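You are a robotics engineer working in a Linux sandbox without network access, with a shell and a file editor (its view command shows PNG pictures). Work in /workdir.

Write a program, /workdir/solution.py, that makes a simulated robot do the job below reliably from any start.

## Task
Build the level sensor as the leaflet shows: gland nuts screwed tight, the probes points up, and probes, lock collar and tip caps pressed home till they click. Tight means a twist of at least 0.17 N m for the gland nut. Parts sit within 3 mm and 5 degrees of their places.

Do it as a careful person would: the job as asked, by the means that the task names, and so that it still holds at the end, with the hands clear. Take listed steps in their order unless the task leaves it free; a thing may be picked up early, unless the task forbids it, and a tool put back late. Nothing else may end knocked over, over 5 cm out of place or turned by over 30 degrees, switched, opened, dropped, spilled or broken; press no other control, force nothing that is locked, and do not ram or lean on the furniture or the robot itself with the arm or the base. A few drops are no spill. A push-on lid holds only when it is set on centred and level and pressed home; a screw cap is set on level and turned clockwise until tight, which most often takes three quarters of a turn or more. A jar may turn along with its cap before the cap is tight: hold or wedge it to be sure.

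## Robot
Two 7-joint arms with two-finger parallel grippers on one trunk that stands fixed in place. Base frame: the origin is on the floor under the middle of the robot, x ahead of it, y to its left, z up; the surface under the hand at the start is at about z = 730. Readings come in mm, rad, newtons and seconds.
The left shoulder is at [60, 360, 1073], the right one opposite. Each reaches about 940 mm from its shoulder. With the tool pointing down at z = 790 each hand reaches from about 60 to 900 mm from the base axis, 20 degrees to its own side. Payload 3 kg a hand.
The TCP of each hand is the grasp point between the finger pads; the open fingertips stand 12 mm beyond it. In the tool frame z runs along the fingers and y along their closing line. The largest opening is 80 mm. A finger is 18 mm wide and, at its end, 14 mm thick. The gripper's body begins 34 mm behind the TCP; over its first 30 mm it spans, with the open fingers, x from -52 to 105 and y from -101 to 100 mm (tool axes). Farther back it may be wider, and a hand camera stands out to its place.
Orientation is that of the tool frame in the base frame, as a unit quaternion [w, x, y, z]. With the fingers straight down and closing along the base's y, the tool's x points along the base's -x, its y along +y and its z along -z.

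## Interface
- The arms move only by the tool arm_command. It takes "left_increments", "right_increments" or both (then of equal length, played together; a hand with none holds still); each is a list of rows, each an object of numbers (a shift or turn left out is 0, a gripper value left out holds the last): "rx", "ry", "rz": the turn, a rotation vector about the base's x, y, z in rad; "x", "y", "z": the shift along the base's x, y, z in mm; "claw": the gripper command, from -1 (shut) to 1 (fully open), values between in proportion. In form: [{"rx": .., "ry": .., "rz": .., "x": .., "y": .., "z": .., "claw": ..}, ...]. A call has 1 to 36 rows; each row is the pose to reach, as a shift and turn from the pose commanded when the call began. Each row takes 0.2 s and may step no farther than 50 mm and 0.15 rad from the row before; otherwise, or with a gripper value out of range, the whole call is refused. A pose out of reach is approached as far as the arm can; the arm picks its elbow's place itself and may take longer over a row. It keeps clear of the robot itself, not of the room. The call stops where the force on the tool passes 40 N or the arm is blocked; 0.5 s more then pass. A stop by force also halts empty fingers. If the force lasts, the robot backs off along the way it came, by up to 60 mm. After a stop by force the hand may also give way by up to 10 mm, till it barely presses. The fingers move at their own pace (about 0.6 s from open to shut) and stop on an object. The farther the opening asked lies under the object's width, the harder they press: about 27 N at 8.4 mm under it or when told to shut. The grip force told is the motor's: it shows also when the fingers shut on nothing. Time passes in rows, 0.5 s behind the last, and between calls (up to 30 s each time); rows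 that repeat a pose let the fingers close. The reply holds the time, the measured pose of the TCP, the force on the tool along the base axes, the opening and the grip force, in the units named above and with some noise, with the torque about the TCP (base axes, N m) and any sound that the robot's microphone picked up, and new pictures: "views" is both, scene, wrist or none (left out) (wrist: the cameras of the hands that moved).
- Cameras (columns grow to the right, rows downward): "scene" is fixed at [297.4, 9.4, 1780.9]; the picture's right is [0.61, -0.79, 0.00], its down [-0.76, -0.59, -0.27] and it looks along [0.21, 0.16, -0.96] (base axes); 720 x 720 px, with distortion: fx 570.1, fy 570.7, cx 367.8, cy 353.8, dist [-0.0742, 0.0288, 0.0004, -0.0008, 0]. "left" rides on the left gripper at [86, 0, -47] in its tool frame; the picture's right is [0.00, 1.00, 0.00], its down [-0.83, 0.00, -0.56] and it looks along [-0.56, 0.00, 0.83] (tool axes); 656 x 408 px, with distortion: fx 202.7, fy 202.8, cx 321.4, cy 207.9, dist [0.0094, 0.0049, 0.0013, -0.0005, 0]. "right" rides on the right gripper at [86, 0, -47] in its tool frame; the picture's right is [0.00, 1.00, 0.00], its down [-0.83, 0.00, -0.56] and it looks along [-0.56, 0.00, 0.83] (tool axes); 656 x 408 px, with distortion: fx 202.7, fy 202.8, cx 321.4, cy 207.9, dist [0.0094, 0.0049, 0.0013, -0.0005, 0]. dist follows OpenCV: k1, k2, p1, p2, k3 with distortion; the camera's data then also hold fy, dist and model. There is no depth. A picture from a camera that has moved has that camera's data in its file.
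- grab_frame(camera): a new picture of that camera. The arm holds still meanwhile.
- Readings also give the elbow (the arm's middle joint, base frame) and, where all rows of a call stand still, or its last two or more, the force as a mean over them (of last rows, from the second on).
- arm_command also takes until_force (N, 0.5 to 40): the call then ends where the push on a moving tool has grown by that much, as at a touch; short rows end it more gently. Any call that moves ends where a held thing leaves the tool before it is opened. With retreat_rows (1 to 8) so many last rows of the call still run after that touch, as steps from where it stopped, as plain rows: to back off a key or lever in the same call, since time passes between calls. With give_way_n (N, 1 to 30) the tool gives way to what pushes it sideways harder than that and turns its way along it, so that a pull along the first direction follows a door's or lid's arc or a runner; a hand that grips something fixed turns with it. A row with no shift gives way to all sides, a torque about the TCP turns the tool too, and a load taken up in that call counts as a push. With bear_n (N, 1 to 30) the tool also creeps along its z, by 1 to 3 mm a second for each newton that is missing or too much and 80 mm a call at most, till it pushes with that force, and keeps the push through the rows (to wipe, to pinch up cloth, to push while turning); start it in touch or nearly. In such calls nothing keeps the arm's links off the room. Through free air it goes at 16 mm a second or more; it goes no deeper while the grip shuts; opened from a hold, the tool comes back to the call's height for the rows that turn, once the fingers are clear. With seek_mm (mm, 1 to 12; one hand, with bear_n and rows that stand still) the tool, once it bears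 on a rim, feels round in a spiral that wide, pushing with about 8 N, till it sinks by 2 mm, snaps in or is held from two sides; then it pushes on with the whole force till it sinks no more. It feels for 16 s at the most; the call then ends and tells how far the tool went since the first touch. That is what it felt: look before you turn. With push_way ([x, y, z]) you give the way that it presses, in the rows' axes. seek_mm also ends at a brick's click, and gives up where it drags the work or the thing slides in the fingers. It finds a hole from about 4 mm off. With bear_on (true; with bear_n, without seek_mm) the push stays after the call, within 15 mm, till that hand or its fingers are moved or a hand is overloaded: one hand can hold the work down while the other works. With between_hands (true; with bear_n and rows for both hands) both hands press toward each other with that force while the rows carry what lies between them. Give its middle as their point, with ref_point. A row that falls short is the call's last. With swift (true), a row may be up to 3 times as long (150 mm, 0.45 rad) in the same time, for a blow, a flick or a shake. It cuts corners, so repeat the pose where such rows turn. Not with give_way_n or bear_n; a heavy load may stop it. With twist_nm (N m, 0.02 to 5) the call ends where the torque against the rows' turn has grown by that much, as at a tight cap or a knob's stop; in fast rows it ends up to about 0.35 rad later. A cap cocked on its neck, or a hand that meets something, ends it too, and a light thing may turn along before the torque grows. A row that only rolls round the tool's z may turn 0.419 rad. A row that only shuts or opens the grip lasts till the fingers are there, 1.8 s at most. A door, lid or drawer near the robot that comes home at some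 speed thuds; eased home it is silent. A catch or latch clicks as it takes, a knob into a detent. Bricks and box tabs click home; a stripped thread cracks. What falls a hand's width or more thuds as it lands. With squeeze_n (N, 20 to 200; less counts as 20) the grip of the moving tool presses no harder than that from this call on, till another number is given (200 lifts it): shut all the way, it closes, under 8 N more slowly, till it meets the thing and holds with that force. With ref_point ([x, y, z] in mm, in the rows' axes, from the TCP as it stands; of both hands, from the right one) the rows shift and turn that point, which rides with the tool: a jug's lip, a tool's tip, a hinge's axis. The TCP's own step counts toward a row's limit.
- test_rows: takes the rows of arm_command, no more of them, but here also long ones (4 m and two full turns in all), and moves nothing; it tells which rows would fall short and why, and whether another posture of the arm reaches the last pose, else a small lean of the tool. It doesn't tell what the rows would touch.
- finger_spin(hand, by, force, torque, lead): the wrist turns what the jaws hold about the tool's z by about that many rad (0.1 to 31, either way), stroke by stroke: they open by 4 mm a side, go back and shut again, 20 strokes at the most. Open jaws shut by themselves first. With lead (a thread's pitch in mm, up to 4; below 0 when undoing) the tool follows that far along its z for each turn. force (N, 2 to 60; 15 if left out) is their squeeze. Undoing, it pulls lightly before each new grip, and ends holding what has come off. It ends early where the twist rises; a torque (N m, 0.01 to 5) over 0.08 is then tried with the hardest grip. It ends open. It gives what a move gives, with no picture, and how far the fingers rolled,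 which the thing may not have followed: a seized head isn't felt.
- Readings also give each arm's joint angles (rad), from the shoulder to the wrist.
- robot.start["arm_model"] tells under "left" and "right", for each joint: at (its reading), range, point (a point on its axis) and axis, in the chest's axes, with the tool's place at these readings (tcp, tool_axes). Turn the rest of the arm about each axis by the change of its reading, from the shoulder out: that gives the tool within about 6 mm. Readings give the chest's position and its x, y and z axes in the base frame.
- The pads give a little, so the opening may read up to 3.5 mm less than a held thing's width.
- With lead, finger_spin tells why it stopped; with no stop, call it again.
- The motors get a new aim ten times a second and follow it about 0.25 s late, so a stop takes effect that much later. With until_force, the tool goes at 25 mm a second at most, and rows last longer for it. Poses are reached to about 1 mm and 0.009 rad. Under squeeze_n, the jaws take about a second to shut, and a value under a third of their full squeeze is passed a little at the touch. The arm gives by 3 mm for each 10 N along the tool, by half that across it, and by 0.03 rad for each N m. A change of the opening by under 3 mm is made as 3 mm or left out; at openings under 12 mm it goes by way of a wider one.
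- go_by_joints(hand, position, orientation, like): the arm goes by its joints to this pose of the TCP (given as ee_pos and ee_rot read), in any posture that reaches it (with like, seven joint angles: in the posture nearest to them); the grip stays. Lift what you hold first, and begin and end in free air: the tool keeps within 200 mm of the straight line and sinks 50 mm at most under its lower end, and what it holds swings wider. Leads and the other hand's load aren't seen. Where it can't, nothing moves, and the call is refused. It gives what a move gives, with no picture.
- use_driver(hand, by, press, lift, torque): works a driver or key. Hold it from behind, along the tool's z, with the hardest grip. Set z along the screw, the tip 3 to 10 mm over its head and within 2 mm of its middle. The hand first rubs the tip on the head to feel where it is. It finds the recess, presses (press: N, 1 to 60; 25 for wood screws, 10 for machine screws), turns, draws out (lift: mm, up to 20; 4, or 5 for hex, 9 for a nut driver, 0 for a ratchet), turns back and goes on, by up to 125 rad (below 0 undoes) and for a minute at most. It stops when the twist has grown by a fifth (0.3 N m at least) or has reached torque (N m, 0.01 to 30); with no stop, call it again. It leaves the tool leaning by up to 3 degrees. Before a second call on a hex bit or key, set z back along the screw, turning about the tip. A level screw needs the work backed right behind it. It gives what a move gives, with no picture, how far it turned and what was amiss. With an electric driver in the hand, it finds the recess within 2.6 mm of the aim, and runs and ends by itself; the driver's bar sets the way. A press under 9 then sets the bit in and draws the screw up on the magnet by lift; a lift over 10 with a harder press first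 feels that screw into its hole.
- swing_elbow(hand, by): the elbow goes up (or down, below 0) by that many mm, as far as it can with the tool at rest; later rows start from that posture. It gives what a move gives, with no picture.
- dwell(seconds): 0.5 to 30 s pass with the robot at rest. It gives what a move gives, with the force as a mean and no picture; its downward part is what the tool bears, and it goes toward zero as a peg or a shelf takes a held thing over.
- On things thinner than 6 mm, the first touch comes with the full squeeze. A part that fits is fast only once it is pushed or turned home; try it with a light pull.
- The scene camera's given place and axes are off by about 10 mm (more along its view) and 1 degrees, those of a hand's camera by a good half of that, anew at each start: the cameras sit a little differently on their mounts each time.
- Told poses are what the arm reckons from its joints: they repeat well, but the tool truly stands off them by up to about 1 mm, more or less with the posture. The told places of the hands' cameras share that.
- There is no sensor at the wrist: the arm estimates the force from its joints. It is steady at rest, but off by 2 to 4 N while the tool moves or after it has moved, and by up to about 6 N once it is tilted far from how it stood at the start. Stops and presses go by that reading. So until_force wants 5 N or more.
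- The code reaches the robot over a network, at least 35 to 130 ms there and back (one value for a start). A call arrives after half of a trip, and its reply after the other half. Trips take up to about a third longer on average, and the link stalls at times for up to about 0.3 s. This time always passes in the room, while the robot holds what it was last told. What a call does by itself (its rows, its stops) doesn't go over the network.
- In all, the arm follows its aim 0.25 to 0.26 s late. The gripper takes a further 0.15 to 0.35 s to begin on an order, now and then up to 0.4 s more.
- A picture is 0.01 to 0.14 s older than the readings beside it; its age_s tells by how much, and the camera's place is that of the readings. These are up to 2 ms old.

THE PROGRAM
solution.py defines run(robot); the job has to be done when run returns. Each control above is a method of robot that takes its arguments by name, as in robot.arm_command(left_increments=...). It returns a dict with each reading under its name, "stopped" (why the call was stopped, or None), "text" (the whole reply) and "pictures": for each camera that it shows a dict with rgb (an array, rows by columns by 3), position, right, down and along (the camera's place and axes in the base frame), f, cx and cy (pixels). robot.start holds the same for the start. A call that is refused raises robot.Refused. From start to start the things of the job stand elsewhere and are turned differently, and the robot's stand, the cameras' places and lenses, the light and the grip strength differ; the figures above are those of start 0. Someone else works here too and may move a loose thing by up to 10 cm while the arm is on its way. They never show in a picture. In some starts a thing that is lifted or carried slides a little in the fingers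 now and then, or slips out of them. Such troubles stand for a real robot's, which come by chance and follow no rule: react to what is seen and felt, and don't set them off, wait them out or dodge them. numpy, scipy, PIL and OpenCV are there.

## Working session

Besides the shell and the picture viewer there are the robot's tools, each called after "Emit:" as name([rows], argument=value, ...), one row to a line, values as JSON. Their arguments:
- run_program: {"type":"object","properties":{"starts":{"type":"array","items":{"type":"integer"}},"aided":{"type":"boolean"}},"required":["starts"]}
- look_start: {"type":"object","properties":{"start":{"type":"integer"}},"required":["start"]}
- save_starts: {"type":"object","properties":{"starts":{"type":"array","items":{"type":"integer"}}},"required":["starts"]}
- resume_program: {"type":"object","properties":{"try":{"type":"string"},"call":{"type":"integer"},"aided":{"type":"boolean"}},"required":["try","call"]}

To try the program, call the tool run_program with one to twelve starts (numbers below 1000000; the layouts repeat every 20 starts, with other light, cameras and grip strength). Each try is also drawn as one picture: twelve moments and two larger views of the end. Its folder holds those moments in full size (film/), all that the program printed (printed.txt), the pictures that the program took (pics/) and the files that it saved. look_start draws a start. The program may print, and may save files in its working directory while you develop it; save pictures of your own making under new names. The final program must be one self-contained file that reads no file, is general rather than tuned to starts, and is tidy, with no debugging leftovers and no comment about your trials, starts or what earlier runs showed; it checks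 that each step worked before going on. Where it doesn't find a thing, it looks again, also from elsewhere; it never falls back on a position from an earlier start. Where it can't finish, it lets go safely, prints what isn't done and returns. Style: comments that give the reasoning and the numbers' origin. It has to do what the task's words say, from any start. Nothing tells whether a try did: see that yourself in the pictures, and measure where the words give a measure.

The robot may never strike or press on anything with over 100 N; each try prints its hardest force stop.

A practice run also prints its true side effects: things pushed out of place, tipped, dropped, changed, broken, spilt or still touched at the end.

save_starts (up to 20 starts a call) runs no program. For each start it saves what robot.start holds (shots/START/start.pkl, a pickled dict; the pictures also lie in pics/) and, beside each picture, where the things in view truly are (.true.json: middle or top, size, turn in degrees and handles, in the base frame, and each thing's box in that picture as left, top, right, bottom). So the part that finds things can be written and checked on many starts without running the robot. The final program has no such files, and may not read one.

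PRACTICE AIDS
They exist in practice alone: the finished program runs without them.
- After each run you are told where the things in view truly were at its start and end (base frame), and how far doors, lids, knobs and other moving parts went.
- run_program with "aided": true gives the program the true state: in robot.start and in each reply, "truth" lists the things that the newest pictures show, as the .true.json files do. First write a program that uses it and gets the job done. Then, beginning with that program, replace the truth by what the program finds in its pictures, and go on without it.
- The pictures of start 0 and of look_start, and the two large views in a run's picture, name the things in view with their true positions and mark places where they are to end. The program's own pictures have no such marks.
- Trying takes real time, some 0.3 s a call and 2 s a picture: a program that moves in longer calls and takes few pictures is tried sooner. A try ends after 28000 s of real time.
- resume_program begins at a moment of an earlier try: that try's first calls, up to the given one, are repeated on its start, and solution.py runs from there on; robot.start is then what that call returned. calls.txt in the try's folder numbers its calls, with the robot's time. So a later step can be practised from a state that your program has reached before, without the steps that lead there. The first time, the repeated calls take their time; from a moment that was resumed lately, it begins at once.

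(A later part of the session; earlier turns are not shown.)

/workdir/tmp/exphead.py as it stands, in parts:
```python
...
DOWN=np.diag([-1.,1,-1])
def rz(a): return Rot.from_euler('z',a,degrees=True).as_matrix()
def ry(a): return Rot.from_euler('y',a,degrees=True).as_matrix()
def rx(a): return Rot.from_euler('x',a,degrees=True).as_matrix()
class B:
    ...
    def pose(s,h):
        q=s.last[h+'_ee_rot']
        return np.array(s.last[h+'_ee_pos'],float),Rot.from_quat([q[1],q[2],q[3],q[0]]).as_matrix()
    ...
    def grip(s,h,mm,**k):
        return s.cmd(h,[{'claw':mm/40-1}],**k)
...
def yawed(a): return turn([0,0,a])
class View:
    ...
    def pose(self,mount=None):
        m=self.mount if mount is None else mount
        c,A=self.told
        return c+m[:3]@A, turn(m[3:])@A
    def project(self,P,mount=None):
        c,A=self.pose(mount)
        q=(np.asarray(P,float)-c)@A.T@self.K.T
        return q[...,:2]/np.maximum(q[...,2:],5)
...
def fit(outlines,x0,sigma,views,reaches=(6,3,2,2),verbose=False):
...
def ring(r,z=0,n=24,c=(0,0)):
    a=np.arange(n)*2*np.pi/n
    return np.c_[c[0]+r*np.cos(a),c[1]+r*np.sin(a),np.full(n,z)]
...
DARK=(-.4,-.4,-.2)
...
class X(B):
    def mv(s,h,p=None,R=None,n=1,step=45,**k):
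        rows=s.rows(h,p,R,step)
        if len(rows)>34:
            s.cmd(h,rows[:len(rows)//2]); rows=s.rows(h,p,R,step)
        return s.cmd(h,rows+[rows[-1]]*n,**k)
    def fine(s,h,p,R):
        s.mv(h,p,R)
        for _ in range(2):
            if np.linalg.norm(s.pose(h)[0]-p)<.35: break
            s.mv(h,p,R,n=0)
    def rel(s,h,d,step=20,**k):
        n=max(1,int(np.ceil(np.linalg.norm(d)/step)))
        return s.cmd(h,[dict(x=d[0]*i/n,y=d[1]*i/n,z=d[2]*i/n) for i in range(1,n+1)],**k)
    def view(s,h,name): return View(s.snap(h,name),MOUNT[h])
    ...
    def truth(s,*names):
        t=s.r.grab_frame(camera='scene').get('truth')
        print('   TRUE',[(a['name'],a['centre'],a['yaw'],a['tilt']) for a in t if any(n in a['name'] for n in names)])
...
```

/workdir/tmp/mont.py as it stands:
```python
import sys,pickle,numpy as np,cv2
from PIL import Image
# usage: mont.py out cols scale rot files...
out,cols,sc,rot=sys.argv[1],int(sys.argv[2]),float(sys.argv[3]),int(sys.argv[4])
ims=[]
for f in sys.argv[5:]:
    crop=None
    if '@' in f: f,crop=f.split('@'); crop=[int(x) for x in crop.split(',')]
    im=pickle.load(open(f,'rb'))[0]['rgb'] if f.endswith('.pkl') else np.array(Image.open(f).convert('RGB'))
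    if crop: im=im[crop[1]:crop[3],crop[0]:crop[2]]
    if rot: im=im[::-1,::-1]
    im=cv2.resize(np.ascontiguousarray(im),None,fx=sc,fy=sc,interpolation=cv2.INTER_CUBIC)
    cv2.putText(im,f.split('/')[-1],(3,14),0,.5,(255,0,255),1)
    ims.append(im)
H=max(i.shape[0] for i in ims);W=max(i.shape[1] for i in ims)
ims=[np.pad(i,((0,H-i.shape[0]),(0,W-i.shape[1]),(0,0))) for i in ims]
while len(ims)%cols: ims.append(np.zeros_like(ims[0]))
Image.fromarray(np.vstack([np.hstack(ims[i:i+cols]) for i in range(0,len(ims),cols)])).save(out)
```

```bash
cd /workdir; cat runs/009_start0/printed.txt | sed 's/; the commanded pose now lies.*//; s/the force on the tool changed by as much as was asked/UF/' | grep -v "^STOP" | cut -c1-330
```

```text
try 223.5 [545.99 223.96 805.6 ] [546.55 223.86 800.61] [-1.3, 0.8, 8.8]
try 222.8 [544.47 222.38 804.3 ] [544.87 222.38 796.6 ] [-1.4, 0.2, 1.8]
try 222.10000000000002 [546.39 222.26 805.4 ] [545.86 222.16 797.7 ] [-0.9, 1.7, 1.5]
try 221.40000000000003 [545.59 221.86 804.7 ] [545.49 221.56 796.8 ] [0.1, 0.4, -0.4]
try 220.70000000000005 [544.61 220.01 805.4 ] [545.37 220.9  799.1 ] [-2.5, 1.9, 4.0]
try 220.00000000000006 [546.19 219.76 805.6 ] [546.49 220.39 799.7 ] [-1.0, 3.0, 4.5]
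try 219.30000000000007 [546.19 219.86 805.1 ] [545.72 220.35 799.4 ] [0.3, 1.3, 4.5]
try 218.60000000000008 [545.21 217.71 805.5 ] [545.73 217.11 800.6 ] [-1.7, 0.9, 6.4]
try 217.9000000000001 [545.06 217.96 805.5 ] [545.99 218.07 800.4 ] [-2.5, 1.2, 4.6]
try 217.2000000000001 [545.86 217.26 804.7 ] [546.99 217.27 800.5 ] [-1.5, -0.8, 5.7]
in 808.5 [545.1 221.8 984.2] F [-1.5, 2.6, 0.3] gap 3.3 None stopped in row 5 (left hand): the force on the tool changed 
in 813.7 [545.7 222.6 958. ] F [-1.5, 1.5, 2.5] gap 3.3 None stopped in row 14 (left hand): the force on the tool changed
home 815.6 [546.3 222.1 951.5] F [-1.8, 1.2, 16.9] gap 3.3 snap 
   TRUE [('sensor head', [509.0, 225.0, 762.0], 0.0, 0), ('ground probe', [546.0, 225.0, 865.0], 174.0, 0), ('ground probe', [499.0, 224.0, 865.0], 176.0, 0), ('ground probe', [453.0, 225.0, 865.0], 176.0, 0)]
n 99 in 0.71 rms 0.378 sd [0.11 0.26]
rod [453.33 223.82]
n 99 in 0.88 rms 0.262 sd [0.13 0.2 ]
rod [498.99 223.14]
n 108 in 0.85 rms 0.343 sd [0.19 0.21]
rod [546.  224.4]
n 85 in 0.94 rms 0.356 sd [0.26 0.1 ]
round [644.77 -40.2 ]
grip 836.5 [644.7 -40.6 857.7] F [0.4, 0.2, 0.3] gap 11.4 None 
lift 838.0 [644.1 -40.6 987.1] F [0.2, -0.6, -0.3] gap 11.4 None 
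   TRUE [('yellow sleeve', [644.0, -40.0, 930.0], -87.0, 0)]
foot [453.19 222.56 972.5 ] [453.33 223.82 972.  ]
   TRUE [('yellow sleeve', [454.0, 223.0, 1034.0], -48.0, 0), ('ground probe', [546.0, 225.0, 865.0], 174.0, 0), ('ground probe', [499.0, 224.0, 865.0], 176.0, 0), ('ground probe', [453.0, 225.0, 865.0], 176.0, 0)]
on 845.5 [ 453.7  223.3 1065.9] F [-0.6, -0.7, 1.1] gap 11.4 None 
down 851.4 [454.  223.2 935.8] F [-0.7, 0.1, 1.2] gap 11.4 None 
   TRUE [('yellow sleeve', [454.0, 224.0, 878.0], -48.0, 1)]
open 852.8 [454.  223.2 935.9] F [-0.6, 0.0, 1.1] gap 30.4 None 
   TRUE [('yellow sleeve', [454.0, 224.0, 862.0], -47.0, 0), ('ground probe', [546.0, 225.0, 865.0], 174.0, 0), ('ground probe', [499.0, 224.0, 865.0], 176.0, 0), ('ground probe', [454.0, 224.0, 865.0], 176.0, 1)]
n 84 in 0.95 rms 0.273 sd [0.24 0.1 ]
round [645.22 -94.9 ]
grip 860.2 [645.4 -94.6 857. ] F [1.1, -0.4, -0.6] gap 11.4 None 
lift 861.8 [645.2 -94.6 987.7] F [0.0, -0.8, -1.1] gap 11.4 None 
   TRUE [('red sleeve', [645.0, -95.0, 930.0], -90.0, 0)]
foot [499.07 223.45 971.9 ] [498.99 223.14 972.  ]
   TRUE [('red sleeve', [498.0, 223.0, 1033.0], -50.0, 0), ('ground probe', [546.0, 225.0, 865.0], 174.0, 0), ('ground probe', [499.0, 224.0, 865.0], 176.0, 0), ('ground probe', [454.0, 224.0, 865.0], 176.0, 1)]
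on 868.7 [ 498.6  223.2 1064.7] F [-0.4, -0.1, -1.3] gap 11.4 None 
down 874.6 [498.3 223.4 936.5] F [0.2, 0.0, 0.4] gap 11.4 None 
   TRUE [('red sleeve', [499.0, 223.0, 879.0], -50.0, 1)]
open 875.9 [498.4 223.3 936.6] F [0.2, 0.0, 0.5] gap 30.4 None 
   TRUE [('red sleeve', [499.0, 224.0, 863.0], -50.0, 0), ('ground probe', [546.0, 225.0, 865.0], 174.0, 0), ('ground probe', [499.0, 224.0, 865.0], 176.0, 1), ('ground probe', [454.0, 224.0, 865.0], 176.0, 1)]
n 85 in 0.95 rms 0.344 sd [0.26 0.1 ]
round [645.25  15.18]
grip 884.5 [645.4  15.3 856.7] F [-0.5, -0.4, 0.4] gap 11.4 None 
lift 886.1 [645.8  14.9 986.2] F [0.4, -0.5, -0.8] gap 11.4 None 
   TRUE [('green sleeve', [645.0, 15.0, 930.0], -90.0, 0)]
foot [546.09 224.47 972.1 ] [546.  224.4 972. ]
   TRUE [('green sleeve', [546.0, 224.0, 1033.0], -50.0, 0), ('ground probe', [546.0, 225.0, 865.0], 174.0, 0), ('ground probe', [499.0, 224.0, 865.0], 176.0, 1), ('ground probe', [454.0, 224.0, 865.0], 176.0, 1)]
on 893.2 [ 546.3  224.3 1065.2] F [-0.4, -0.2, -0.6] gap 11.4 None 
down 899.1 [546.8 223.9 935.3] F [-0.9, -0.9, -0.5] gap 11.4 None 
   TRUE [('green sleeve', [546.0, 224.0, 879.0], -50.0, 0)]
open 900.5 [546.9 223.9 935.6] F [-0.8, -0.9, -0.2] gap 30.4 None 
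   TRUE [('green sleeve', [546.0, 224.0, 862.0], -49.0, 1), ('ground probe', [546.0, 224.0, 865.0], 174.0, 1), ('ground probe', [499.0, 224.0, 865.0], 176.0, 1), ('ground probe', [454.0, 224.0, 865.0], 176.0, 1)]
n 226 in 0.93 rms 0.337 sd [0.07 0.1  0.  ]
bar [574.93  34.24  -1.57]
grip 912.9 [574.3  34.1 762. ] F [0.5, -0.2, 1.5] gap 21.8 None 
   TRUE [('spacer bar', [574.0, 34.0, 995.0], -90.0, 0)]
   TRUE [('spacer bar', [500.0, 224.0, 977.0], 0.0, 0), ('ground probe', [546.0, 224.0, 865.0], 174.0, 1), ('ground probe', [499.0, 224.0, 865.0], 176.0, 1), ('ground probe', [454.0, 224.0, 865.0], 176.0, 1)]
spacer 924.6 [500.  223.8 935. ] F [-0.4, -0.9, 0.6] gap 21.8 None stopped in row 14 (right hand): the force on the tool change
   TRUE [('spacer bar', [500.0, 224.0, 928.0], 0.0, 0)]
   TRUE [('yellow sleeve', [453.0, 224.0, 862.0], -47.0, 0), ('red sleeve', [499.0, 224.0, 863.0], -50.0, 0), ('green sleeve', [545.0, 224.0, 862.0], -49.0, 0), ('spacer bar', [500.0, 224.0, 928.0], 0.0, 0), ('ground probe', [546.0, 224.0, 865.0], 174.0, 0), ('ground probe', [499.0, 224.0, 865.0], 176.0, 0), ('ground probe', [45
n 55 in 0.95 rms 0.445 sd [0.18 0.21]
round [514.27 -67.3 ]
grip 936.9 [514.1 -66.5 752.8] F [-0.2, 0.4, -0.3] gap 14.3 None 
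collar 946.3 [499.8 224.8 946.9] F [0.9, -0.3, 1.4] gap 14.3 None stopped in row 15 (right hand): the force on the tool change
 push 947.1 [499.5 224.3 946.1] F [0.1, 0.1, 2.7] gap 14.3 None 
 push 947.9 [499.8 224.5 946.1] F [-0.1, 0.4, 6.4] gap 14.3 None 
 push 948.7 [500.1 224.8 945.9] F [0.9, 0.3, 8.0] gap 14.3 None 
 push 949.5 [499.9 224.6 945.9] F [1.0, 0.1, 11.1] gap 14.3 None 
 push 950.2 [500.  224.7 945.8] F [0.9, -0.1, 12.6] gap 14.3 None 
 push 951.0 [500.4 225.3 945.8] F [0.9, 0.0, 15.1] gap 14.3 snap 
 push 951.8 [500.6 225.3 945.2] F [1.9, 0.9, 16.5] gap 14.3 None 
 push 952.6 [500.6 225.3 945.1] F [1.2, 0.0, 18.6] gap 14.3 None 
 push 953.4 [500.9 226.  945. ] F [2.2, 1.5, 20.8] gap 14.3 None 
 push 954.2 [500.9 225.4 945. ] F [0.0, -1.3, 22.1] gap 14.3 pop 
 push 954.9 [500.9 225.5 945.1] F [-0.2, -1.6, 23.9] gap 14.3 None 
 push 955.7 [501.1 225.8 945.1] F [-0.6, -2.0, 26.9] gap 14.3 None 
   TRUE [('spacer bar', [500.0, 224.0, 928.0], -1.0, 0), ('lock collar', [499.0, 225.0, 939.0], -164.0, 0)]
n 39 in 1.0 rms 0.232 sd [0.29 0.15]
round [483.04 -65.71]
grip 968.4 [483.6 -65.9 758.1] F [-0.8, -1.0, 0.0] gap 11.2 None 
zt [ 0.52  0.19 19.1 ]
cap 976.2 [499.3 224.4 976.1] F [0.4, 0.9, -1.1] gap 11.2 None stopped in row 8 (right hand): the force on the tool changed
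 push 977.0 [499.  224.3 976.2] F [0.6, 1.0, 1.5] gap 11.2 None 
 push 977.8 [498.9 224.2 974.4] F [2.5, 0.8, 2.3] gap 11.2 None 
 push 978.5 [499.2 224.1 972.9] F [0.6, 2.4, 1.8] gap 11.2 None 
 push 979.3 [499.2 224.1 971.2] F [1.4, 1.8, 2.1] gap 11.2 None 
 push 980.1 [499.3 224.1 969.1] F [3.2, 2.4, 1.6] gap 11.2 None 
 push 980.9 [499.4 224.5 968.8] F [2.5, 2.6, 3.3] gap 11.2 None 
 push 981.7 [499.5 224.5 968.8] F [1.4, 3.0, 4.9] gap 11.2 None 
 push 982.5 [499.7 224.6 968.6] F [1.4, 0.9, 8.2] gap 11.2 None 
 push 983.2 [499.8 224.6 968.5] F [0.3, 1.3, 9.8] gap 11.2 None 
 push 984.0 [500.  225.3 967.8] F [0.7, 2.2, 9.9] gap 11.2 snap 
 push 984.8 [500.  225.2 967.8] F [1.5, 3.8, 10.8] gap 11.2 None 
 push 985.6 [499.9 225.2 967.8] F [0.7, 2.8, 13.8] gap 11.2 None 
   TRUE [('tip cap', [499.0, 225.0, 960.0], -45.0, 0), ('tip cap', [473.0, -143.0, 736.0], -89.0, 88), ('tip cap', [613.0, -117.0, 745.0], 46.0, 88)]
```

```bash
cd /workdir; d=runs/009_start0; python tmp/mont.py tmp/a.png 3 .8 1 $d/tips1.pkl $d/tips2.pkl $d/sl0a.pkl $d/sl0d.pkl $d/sl2d.pkl $d/sl2g.pkl $d/sp2.pkl $d/sp4.pkl $d/co0.pkl $d/ca0.pkl $d/cl0.pkl $d/cm1.pkl; python tmp/mont.py tmp/b.png 3 2.5 1 $d/co2.pkl@220,170,430,380 $d/co3.pkl@220,170,430,380 $d/co4.pkl@220,100,430,310 $d/ca2.pkl@220,170,430,380 $d/ca3.pkl@220,170,430,380 $d/ca4.pkl@220,100,430,310; grep -n "spacer bar', \[500.0, 224.0, 928" $d/printed.txt | cut -c200-; grep -E " (94[4-9]|95[0-9]|100[0-9])\.[0-9] s" $d/calls.txt
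```

```text
], 0.0, 0), ('ground probe', [546.0, 224.0, 865.0], 174.0, 0), ('ground probe', [499.0, 224.0, 865.0], 176.0, 0), ('ground probe', [454.0, 224.0, 865.0], 176.0, 0)]

516 946.3 s arm_command
517 947.1 s arm_command
518 947.9 s arm_command
519 948.7 s arm_command
520 949.5 s arm_command
521 950.2 s arm_command
522 951.0 s arm_command
523 951.8 s arm_command
524 952.6 s arm_command
525 953.4 s arm_command
526 954.2 s arm_command
527 954.9 s arm_command
528 955.7 s arm_command
529 955.8 s grab_frame
530 957.9 s arm_command
531 958.9 s arm_command
532 958.9 s grab_frame
533 959.0 s grab_frame
572 1000.7 s arm_command
573 1000.8 s grab_frame
574 1002.8 s arm_command
575 1004.0 s arm_command
576 1004.1 s grab_frame
577 1006.1 s arm_command
```

View /workdir/tmp/a.png

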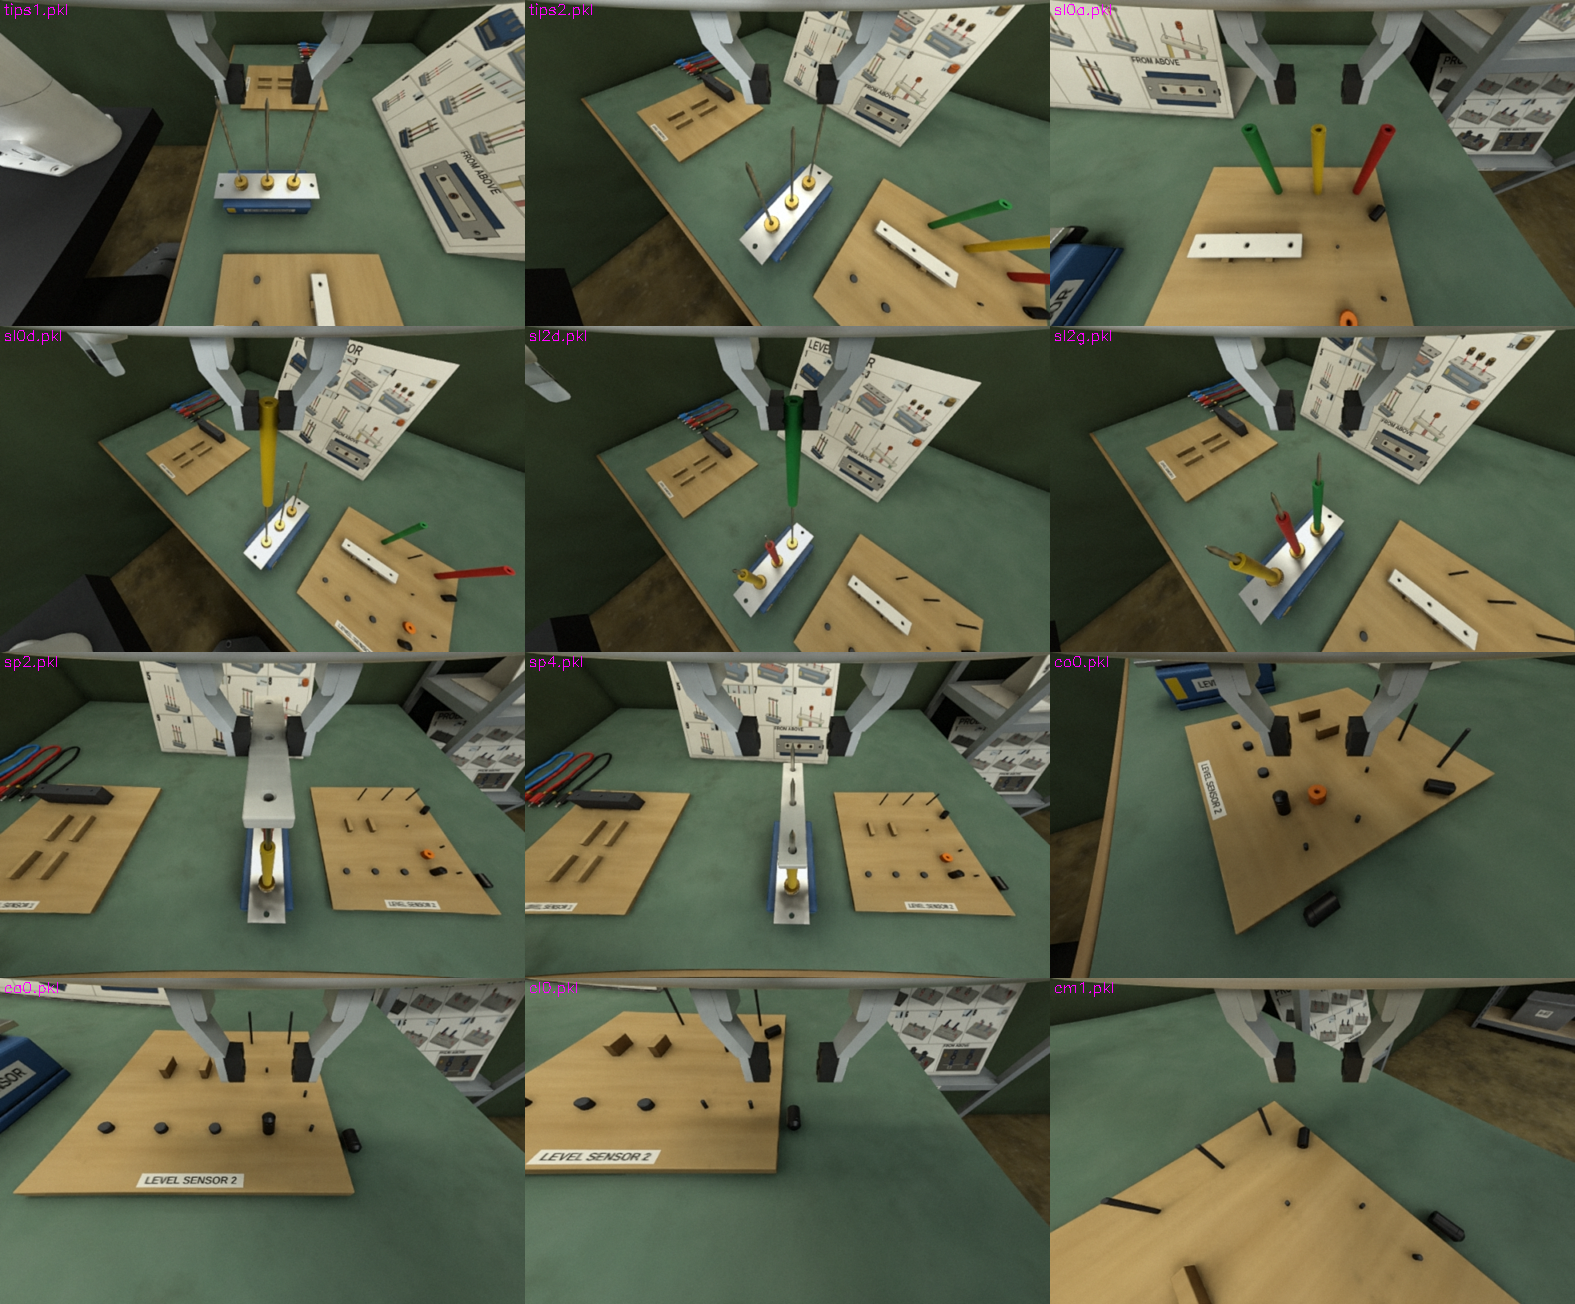

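View /workdir/tmp/b.png

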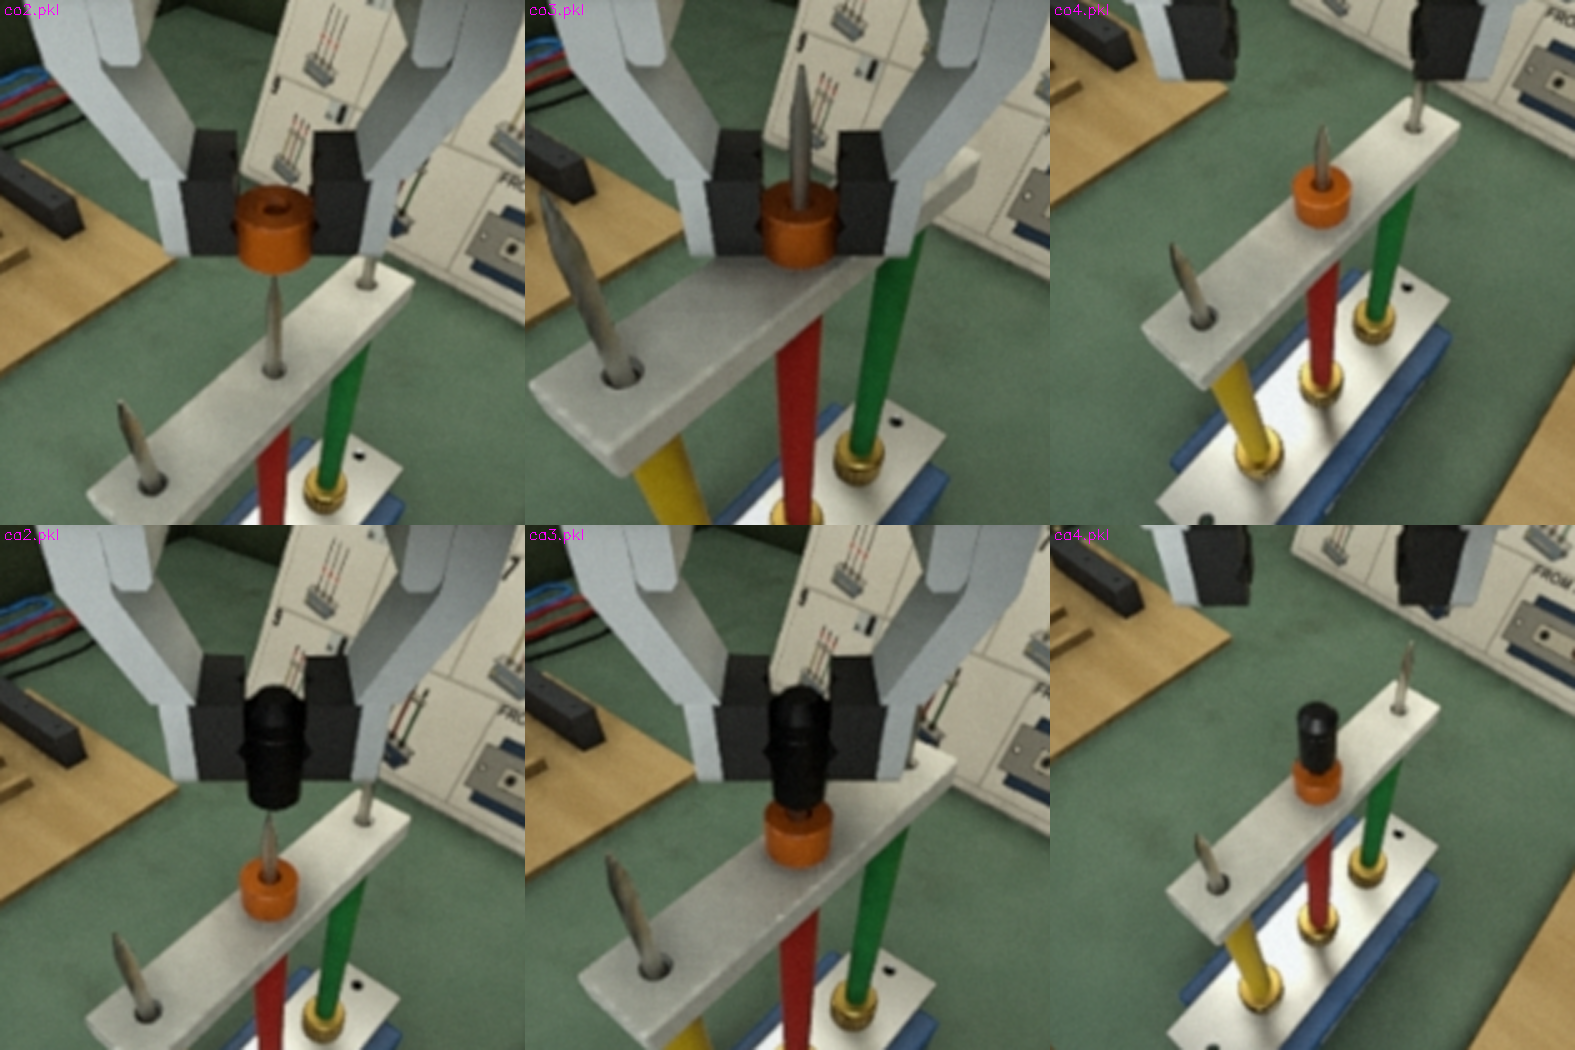

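```bash
cd /workdir
cat tmp/exphead.py > solution.py; cat >> solution.py <<'E'
def run(robot):
    b=X(robot); L='left'; Rr='right'
    b.last=robot.dwell(seconds=.5)
    def sh(h,tag):
        p,R=b.pose(h); print(tag,b.last['time_s'],p,'F',b.last[h+'_ft_force'],'gap',b.last[h+'_finger_gap'],b.last.get('heard'),(b.last['stopped'] or '')[:60])
    def push(h,n,top=25,d=1.5,until=None):
        for j in range(n):
            b.rel(h,[0,0,-d]); sh(h,' push' if d>0 else ' pull')
            if b.last[h+'_ft_force'][2]*np.sign(d)>top or b.last['stopped'] or (until and b.last.get('heard')): break
    b.grip(Rr,30); sh(Rr,'open'); b.truth('collar','probe','spacer')
    R=rz(40)@DOWN
    b.mv(Rr,[499.4,224.3,960],R); b.fine(Rr,[499.4,224.3,947],R); b.grip(Rr,0); sh(Rr,'grip')
    push(Rr,9,18,-1.2,True); b.truth('collar','probe','spacer')
    b.rel(Rr,[0,0,-14],step=2,until_force=6); sh(Rr,'back'); push(Rr,14,30); b.truth('collar','probe','spacer')
    b.grip(Rr,30); b.mv(Rr,[499.4,224.3,960],R); b.fine(Rr,[499.4,224.3,947],R); b.grip(Rr,0); sh(Rr,'grip')
    push(Rr,7,14,-1.2,True); b.truth('collar','probe','spacer')
    b.rel(Rr,[0,0,-14],step=2,until_force=6); sh(Rr,'back'); push(Rr,6,16,1.5,True)
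    b.grip(Rr,24); b.rel(Rr,[0,0,50],step=25)
    for x in (453.6,545.8):
        b.mv(Rr,[x,224.2,995],R); b.fine(Rr,[x,224.2,955],R); b.grip(Rr,0); sh(Rr,'probe'); push(Rr,6,8,-1.2,True); b.truth('probe','head'); b.rel(Rr,[0,0,-8],step=2,until_force=6); b.grip(Rr,24); b.rel(Rr,[0,0,50],step=25)
    # cap on the board
    b.grip(Rr,28); b.mv(Rr,[600,-117,1010],DOWN); b.mv(Rr,[613,-117,830],rz(-44)@DOWN); b.mv(Rr,[613,-117,790],rz(-44)@DOWN); v1=b.view(Rr,'cap0')
    b.mv(Rr,[613,-117,830],rz(46)@DOWN); b.mv(Rr,[613,-117,790],rz(46)@DOWN); v2=b.view(Rr,'cap1')
    def out(x,v):
        V=np.vstack([ring(r,z-11,24) for r,z in[(5.8,0),(5.8,19.5),(3.8,22)]])
        return [(v.project(V@ry(90).T@yawed(x[2]).T+[x[0],x[1],744.8]),DARK)]
    x=fit(out,[613,-117,np.radians(-44)],[3,3,.2],[v1,v2],(6,4,3,2,2),True); print(x)
    x2=fit(out,[613,-117,np.radians(136)],[3,3,.2],[v1,v2],(6,4,3,2,2),True); print(x2)
    R=yawed(x[2])@DOWN; b.mv(Rr,[613,-117,830],R); b.fine(Rr,[x[0],x[1],770],R); b.rel(Rr,[0,0,-17.5],step=6); b.grip(Rr,0); sh(Rr,'grip')
    p,Q=b.pose(Rr); mid=Q.T@(np.r_[x[:2],744.8]-p); print(mid)
    b.rel(Rr,[0,0,240],step=45); b.view(Rr,'cap2'); b.truth('cap')
    b.mv(Rr,[500,60,1000],rz(90)@DOWN); print(b.last['right_joint angles'])
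    R=rx(90)@rz(90)@DOWN; b.mv(Rr,[454,180,1000],R); print(b.last['right_joint angles'],b.last['right_elbow']); sh(Rr,'level'); b.view(Rr,'cap3')
    b.fine(Rr,np.array([453.6,224.2,983])-R@mid,R); sh(Rr,'above'); b.view(Rr,'cap4'); b.truth('cap')
    b.rel(Rr,[0,0,-28],step=3,until_force=6); sh(Rr,'on'); push(Rr,8,16,1.2,True); b.view(Rr,'cap5'); b.truth('cap')
    b.grip(Rr,28); b.rel(Rr,[0,-50,20],step=25); b.view(Rr,'cap6'); b.truth('cap','probe')
    b.mv(Rr,[500,60,1020],R); b.mv(Rr,None,rz(90)@DOWN); print(b.last['right_joint angles']); b.mv(Rr,None,DOWN); b.mv(Rr,None,rz(-90)@DOWN)
    R=rx(90)@rz(-90)@DOWN; b.mv(Rr,[545,170,985],R); print(b.last['right_joint angles'],b.last['right_elbow']); sh(Rr,'level'); b.view(Rr,'cap7'); b.mv(Rr,[545,217,985],R); b.view(Rr,'cap8')
    b.mv(Rr,[545,100,1000],R)
E
```

```text
(no output)
```

Emit:
resume_program(try="009_start0", call=522, aided=true)

```text
start 0: the program ran to its end; ended at 1090 s after 133 calls; force stops 0; side effects: none; picture: runs/010_start0/film.png
truly, at the start (base frame, mm): sensor head middle [614.0, 273.0, 762.0], turned -13.0 degrees; flange gasket middle [491.0, 619.0, 753.0], turned -92.0 degrees; mounting plate middle [563.0, 616.0, 753.0], turned -92.0 degrees; yellow sleeve middle [645.0, -40.0, 800.0], turned -90.0 degrees; red sleeve middle [645.0, -95.0, 800.0], turned -90.0 degrees; green sleeve middle [645.0, 15.0, 800.0], turned -90.0 degrees; spacer bar middle [575.0, 35.0, 755.0], turned -90.0 degrees; gland nut middle [528.0, 70.0, 748.0], turned 132.0 degrees; ground probe middle [641.0, 699.0, 842.0], turned -92.0 degrees; tip cap middle [483.0, -65.0, 750.0], turned -90.0 degrees; gland nut middle [728.0, 63.0, 739.0], turned -113.0 degrees; ground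 probe middle [639.0, 649.0, 842.0], turned -92.0 degrees; tip cap middle [473.0, -143.0, 736.0], turned -89.0 degrees; gland nut middle [702.0, -39.0, 742.0], turned -87.0 degrees; ground probe middle [637.0, 599.0, 842.0], turned -92.0 degrees; tip cap middle [612.0, -118.0, 745.0], turned 35.0 degrees
truly, at the end (base frame, mm): sensor head middle [509.0, 225.0, 762.0], turned 0.0 degrees; mounting plate middle [498.0, 225.0, 780.0], turned 0.0 degrees; yellow sleeve middle [453.0, 225.0, 862.0], turned -47.0 degrees; red sleeve middle [499.0, 224.0, 863.0], turned -51.0 degrees; green sleeve middle [546.0, 224.0, 862.0], turned -50.0 degrees; spacer bar middle [500.0, 224.0, 928.0], turned -1.0 degrees; gland nut middle [453.0, 225.0, 792.0], turned -145.0 degrees; ground probe middle [546.0, 224.0, 870.0], turned 175.0 degrees; tip cap middle [483.0, -66.0, 750.0], turned -86.0 degrees; gland nut middle [545.0, 225.0, 792.0], turned -171.0 degrees; ground probe middle [500.0, 225.0, 865.0], turned 176.0 degrees; tip cap middle [473.0, -143.0, 736.0], turned -89.0 degrees; gland nut middle [499.0, 225.0, 793.0], turned 161.0 degrees; ground probe middle [454.0, 225.0, 867.0], turned 176.0 degrees; tip cap middle [454.0, 225.0, 961.0], turned -142.0 degrees; lock collar middle [500.0, 225.0, 939.0], turned -162.0 degrees
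head', [509.0, 225.0, 762.0], 0.0, 0), ('ground probe', [545.0, 224.0, 872.0], 174.0, 0), ('ground probe', [499.0, 225.0, 866.0], 176.0, 0), ('ground probe', [453.0, 224.0, 873.0], 176.0, 0)]
STOP right stopped in row 4 (right hand): the force on the tool changed by as much as was asked; the commanded pose now lies on the row's line, as far along as the tool got
n 94 in 0.82 rms 0.376 sd [0.15 0.16 0.02]
[ 613.23 -116.03   -0.82]
n 94 in 0.93 rms 0.396 sd [0.15 0.15 0.02]
[ 612.82 -115.64    2.32]
grip 1048.6 [ 612.6 -116.   753.2] F [-0.4, -1.8, 3.0] gap 11.0 None 
[-0.46  0.47  8.4 ]
   TRUE [('tip cap', [483.0, -66.0, 750.0], -86.0, 0), ('tip cap', [473.0, -143.0, 736.0], -89.0, 88), ('tip cap', [612.0, -116.0, 984.0], 43.0, 90)]
[0.801, 0.253, -0.042, 1.923, 0.021, 0.969, -0.822]
[0.482, 0.384, 0.291, 2.131, 2.18, 1.077, -2.707] [219.1, -250.1, 1336.1]
level 1058.2 [ 454.2  179.2 1000.1] F [1.5, -2.5, 1.0] gap 11.0 None 
above 1060.8 [454.6 215.4 983.5] F [0.9, -3.0, 2.0] gap 11.0 None 
   TRUE [('tip cap', [483.0, -66.0, 750.0], -86.0, 0), ('tip cap', [455.0, 224.0, 983.0], -142.0, 0)]
STOP right stopped in row 9 (right hand): the force on the tool changed by as much as was asked; the commanded pose now lies on the row's line, as far along as the tool got
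on 1063.4 [454.8 216.6 966.3] F [0.9, -2.8, 2.7] gap 11.0 None stopped in row 9 (right hand): the force on the tool changed
 push 1064.2 [454.5 215.4 966.1] F [0.4, -3.0, 6.3] gap 11.0 None 
 push 1064.9 [455.3 216.2 966. ] F [1.1, -3.1, 7.1] gap 11.0 None 
 push 1065.7 [455.2 216.2 966. ] F [1.2, -3.0, 7.2] gap 11.0 None 
 push 1066.5 [454.8 216.7 964.5] F [0.9, -2.8, 10.3] gap 11.0 None 
 push 1067.3 [454.8 216.  964.7] F [1.3, -3.2, 10.7] gap 11.0 None 
 push 1068.1 [454.  216.5 963.7] F [-2.2, -3.4, 14.2] gap 11.0 None 
 push 1068.9 [453.9 216.7 963.5] F [-2.4, -5.0, 14.7] gap 11.0 None 
 push 1069.7 [454.2 216.5 961.6] F [-1.3, -3.7, 13.0] gap 11.0 snap 
   TRUE [('tip cap', [483.0, -66.0, 750.0], -86.0, 0), ('tip cap', [454.0, 225.0, 961.0], -142.0, 0)]
   TRUE [('ground probe', [546.0, 224.0, 870.0], 175.0, 0), ('tip cap', [483.0, -66.0, 750.0], -86.0, 0), ('ground probe', [500.0, 225.0, 865.0], 176.0, 0), ('ground probe', [454.0, 225.0, 867.0], 176.0, 0), ('tip cap', [454.0, 225.0, 961.0], -142.0, 0)]
[0.667, 0.232, 0.101, 1.899, -0.024, 1.018, -0.787]
[1.061, 0.595, -0.48, 1.929, 2.241, 1.347, 0.681] [209.1, -171.1, 1293.0]
level 1087.6 [545.9 169.5 984.1] F [-0.1, -1.9, 0.9] gap 27.9 None
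```

```bash
cd /workdir; cat runs/010_start0/printed.txt | sed 's/; the commanded pose now lies.*//; s/the force on the tool changed by as much as was asked/UF/; s/ground //g; s/\.0,/,/g' | grep -v "^STOP" | cut -c1-300 | head -75
```

```text
open 954.1 [500.8 225.8 945. ] F [1.4, -0.1, -0.3] gap 30.4 pop 
   TRUE [('spacer bar', [500, 224, 928.0], -1, 0), ('probe', [546, 224, 865.0], 174, 1), ('probe', [499, 224, 866.0], 176, 0), ('probe', [454, 225, 866.0], 176, 0)]
grip 958.9 [499.1 225.2 946.8] F [-0.2, -0.9, -0.8] gap 14.3 None 
 pull 959.7 [499.3 225.  948.1] F [0.1, 0.7, 0.7] gap 14.3 None 
 pull 960.5 [499.  225.2 949.1] F [0.4, 0.4, -0.2] gap 14.3 None 
 pull 961.2 [499.  225.1 950.4] F [0.1, -0.3, 0.3] gap 14.3 None 
 pull 962.0 [499.2 225.1 951.6] F [0.2, 0.2, 1.0] gap 14.3 None 
 pull 962.8 [499.2 225.2 952.9] F [-0.3, 0.1, 0.7] gap 14.3 None 
 pull 963.6 [499.1 225.2 954.2] F [0, -0.5, 0.1] gap 14.3 None 
 pull 964.4 [499.  225.  955.2] F [0.3, -0.4, -0.8] gap 14.3 None 
 pull 965.2 [499.  225.  956.4] F [-0.7, -0.6, -1.4] gap 14.3 None 
 pull 966.0 [499.1 225.2 957.5] F [-0.3, -0.4, -0.4] gap 14.3 None 
   TRUE [('spacer bar', [499, 224, 928.0], -1, 0), ('probe', [546, 224, 865.0], 174, 1), ('probe', [499, 225, 866.0], 176, 0), ('probe', [454, 225, 866.0], 176, 0)]
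back 968.3 [499.3 225.3 947.7] F [0, -0.1, 0.3] gap 14.3 None stopped in row 7 (right hand): the force on the tool changed
 push 969.1 [499.2 225.1 947.7] F [0.3, -1.2, 3.9] gap 14.3 None 
 push 969.9 [499.2 225.2 947.7] F [0.1, -1.3, 5.2] gap 14.3 None 
 push 970.8 [499.1 225.1 947.6] F [1.6, -0.1, 6.8] gap 14.3 None 
 push 971.6 [499.2 225.3 947.6] F [1.3, -0.9, 9.7] gap 14.3 None 
 push 972.3 [499.1 225.4 947.5] F [0.7, -1.7, 11.5] gap 14.3 None 
 push 973.1 [499.2 225.4 947.5] F [-0.7, -1.3, 14.6] gap 14.3 None 
 push 973.9 [499.6 225.3 946.6] F [-0.8, -3.2, 15.6] gap 14.3 snap 
 push 974.7 [499.6 225.3 946.3] F [-1.9, -3.5, 17.8] gap 14.3 None 
 push 975.5 [499.7 225.5 945.9] F [-2.7, -3.5, 19.2] gap 14.3 None 
 push 976.3 [499.9 225.4 945.3] F [-2.7, -4.3, 21.0] gap 14.3 None 
 push 977.0 [499.9 225.4 945.3] F [-3.6, -5.2, 23.7] gap 14.3 None 
 push 977.8 [499.9 225.4 945.2] F [-3.4, -5.4, 25.1] gap 14.3 None 
 push 978.6 [500.  225.4 945.2] F [-4.2, -6.4, 28.5] gap 14.3 None 
 push 979.4 [500.  225.5 945.2] F [-4.5, -6.9, 30.0] gap 14.3 None 
   TRUE [('spacer bar', [500, 225, 928.0], -1, 0), ('probe', [546, 224, 865.0], 174, 0), ('probe', [499, 225, 865.0], 176, 0), ('probe', [454, 225, 865.0], 176, 0)]
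grip 986.2 [499.6 224.4 947.3] F [0.6, -1.1, -0.2] gap 14.3 None 
 pull 987.0 [499.8 225.2 949. ] F [2.6, 1.6, -0.9] gap 14.3 None 
 pull 987.8 [499.9 225.4 949. ] F [0.6, -0.5, -0.5] gap 14.3 None 
 pull 988.7 [500.  225.4 950. ] F [1, 0.7, -0.5] gap 14.3 None 
 pull 989.5 [499.4 224.8 951.4] F [0.3, -0.9, 0.5] gap 14.3 None 
 pull 990.3 [499.7 224.8 953. ] F [-0.1, -0.3, -0.1] gap 14.3 None 
 pull 991.0 [499.8 224.8 954.4] F [0.5, -0.9, 0.0] gap 14.3 None 
 pull 991.8 [499.8 224.6 955.5] F [0.1, -0.4, 0.4] gap 14.3 None 
   TRUE [('spacer bar', [499, 224, 928.0], -1, 0), ('probe', [545, 224, 865.0], 174, 1), ('probe', [499, 224, 866.0], 176, 0), ('probe', [453, 225, 865.0], 176, 0)]
back 993.8 [500.  225.2 948. ] F [0.1, -0.7, 0.4] gap 14.3 None stopped in row 7 (right hand): the force on the tool changed
 push 994.6 [500.  225.3 947.9] F [0.6, -0.5, 3.0] gap 14.3 None 
 push 995.4 [499.9 225.2 947.8] F [1.5, 0.2, 4.0] gap 14.3 None 
 push 996.2 [500.  225.4 947.8] F [-0.4, -1.7, 5.9] gap 14.3 None 
 push 997.0 [500.  225.4 947.8] F [0.6, -1.3, 8.7] gap 14.3 None 
 push 997.8 [500.  225.5 947.7] F [0.1, -1.6, 10.3] gap 14.3 None 
 push 998.5 [500.1 225.7 947.6] F [-0.5, -2.5, 13.4] gap 14.3 None 
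probe 1005.6 [453.5 224.3 955.1] F [0.3, -0.2, 1.0] gap 3.3 None 
 pull 1006.4 [453.4 224.2 955.1] F [0.4, -0.1, -1.3] gap 3.3 None 
 pull 1007.3 [453.4 224.3 955.1] F [0.3, -0.2, -4.1] gap 3.3 None 
 pull 1008.0 [453.4 224.3 955.3] F [0.4, -0.2, -6.6] gap 3.3 None 
 pull 1008.8 [453.6 224.7 956.8] F [-0.3, -0.5, -7.3] gap 3.3 None 
 pull 1010.4 [453.3 225.1 961.6] F [-0.6, -1, 3.4] gap 3.3 pop 
   TRUE [('sensor head', [509, 225, 762.0], 0, 0), ('probe', [545, 224, 865.0], 174, 0), ('probe', [499, 225, 866.0], 176, 0), ('probe', [453, 225, 871.0], 176, 0)]
probe 1019.9 [546.4 223.6 955. ] F [0.1, -0.8, -0.2] gap 3.3 None 
 pull 1020.6 [546.3 223.6 955. ] F [0.3, -0.9, -2.7] gap 3.3 None 
 pull 1021.4 [546.4 223.6 955. ] F [0.2, -0.8, -5.5] gap 3.3 None 
 pull 1022.2 [546.3 223.7 956.5] F [-0.3, -0.9, -7.2] gap 3.3 None 
 pull 1023.0 [546.3 223.6 957.2] F [-0.4, -1.2, -7.7] gap 3.3 None 
 pull 1024.5 [546.  223.6 961.6] F [0.7, -0.2, 2.9] gap 3.3 pop 
   TRUE [('sensor head', [509, 225, 762.0], 0, 0), ('probe', [545, 224, 872.0], 174, 0), ('probe', [499, 225, 866.0], 176, 0), ('probe', [453, 224, 873.0], 176, 0)]
n 94 in 0.82 rms 0.376 sd [0.15 0.16 0.02]
[ 613.23 -116.03   -0.82]
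n 94 in 0.93 rms 0.396 sd [0.15 0.15 0.02]
[ 612.82 -115.64    2.32]
grip 1048.6 [ 612.6 -116.   753.2] F [-0.4, -1.8, 3.0] gap 11.0 None 
[-0.46  0.47  8.4 ]
   TRUE [('tip cap', [483, -66, 750.0], -86, 0), ('tip cap', [473, -143, 736.0], -89, 88), ('tip cap', [612, -116, 984.0], 43, 90)]
[0.801, 0.253, -0.042, 1.923, 0.021, 0.969, -0.822]
[0.482, 0.384, 0.291, 2.131, 2.18, 1.077, -2.707] [219.1, -250.1, 1336.1]
level 1058.2 [ 454.2  179.2 1000.1] F [1.5, -2.5, 1.0] gap 11.0 None 
above 1060.8 [454.6 215.4 983.5] F [0.9, -3, 2.0] gap 11.0 None 
   TRUE [('tip cap', [483, -66, 750.0], -86, 0), ('tip cap', [455, 224, 983.0], -142, 0)]
on 1063.4 [454.8 216.6 966.3] F [0.9, -2.8, 2.7] gap 11.0 None stopped in row 9 (right hand): the force on the tool changed
 push 1064.2 [454.5 215.4 966.1] F [0.4, -3, 6.3] gap 11.0 None 
 push 1064.9 [455.3 216.2 966. ] F [1.1, -3.1, 7.1] gap 11.0 None 
 push 1065.7 [455.2 216.2 966. ] F [1.2, -3, 7.2] gap 11.0 None 
```

```bash
cd /workdir
d=runs/010_start0; python tmp/mont.py tmp/b.png 4 5 1 $d/cap0.pkl@285,190,365,270 $d/cap1.pkl@285,190,365,270 $d/cap2.pkl@285,260,365,340 runs/009_start0/cl0.pkl@280,195,360,275 runs/009_start0/cl1.pkl@280,195,360,275 runs/009_start0/cm1.pkl@120,60,200,140 runs/009_start0/cm1.pkl@300,170,380,250 runs/009_start0/ca0.pkl@240,165,320,245;  python tmp/mont.py tmp/a.png 2 1.1 1 $d/cap3.pkl $d/cap4.pkl $d/cap7.pkl $d/cap8.pkl
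```

```text
(no output)
```

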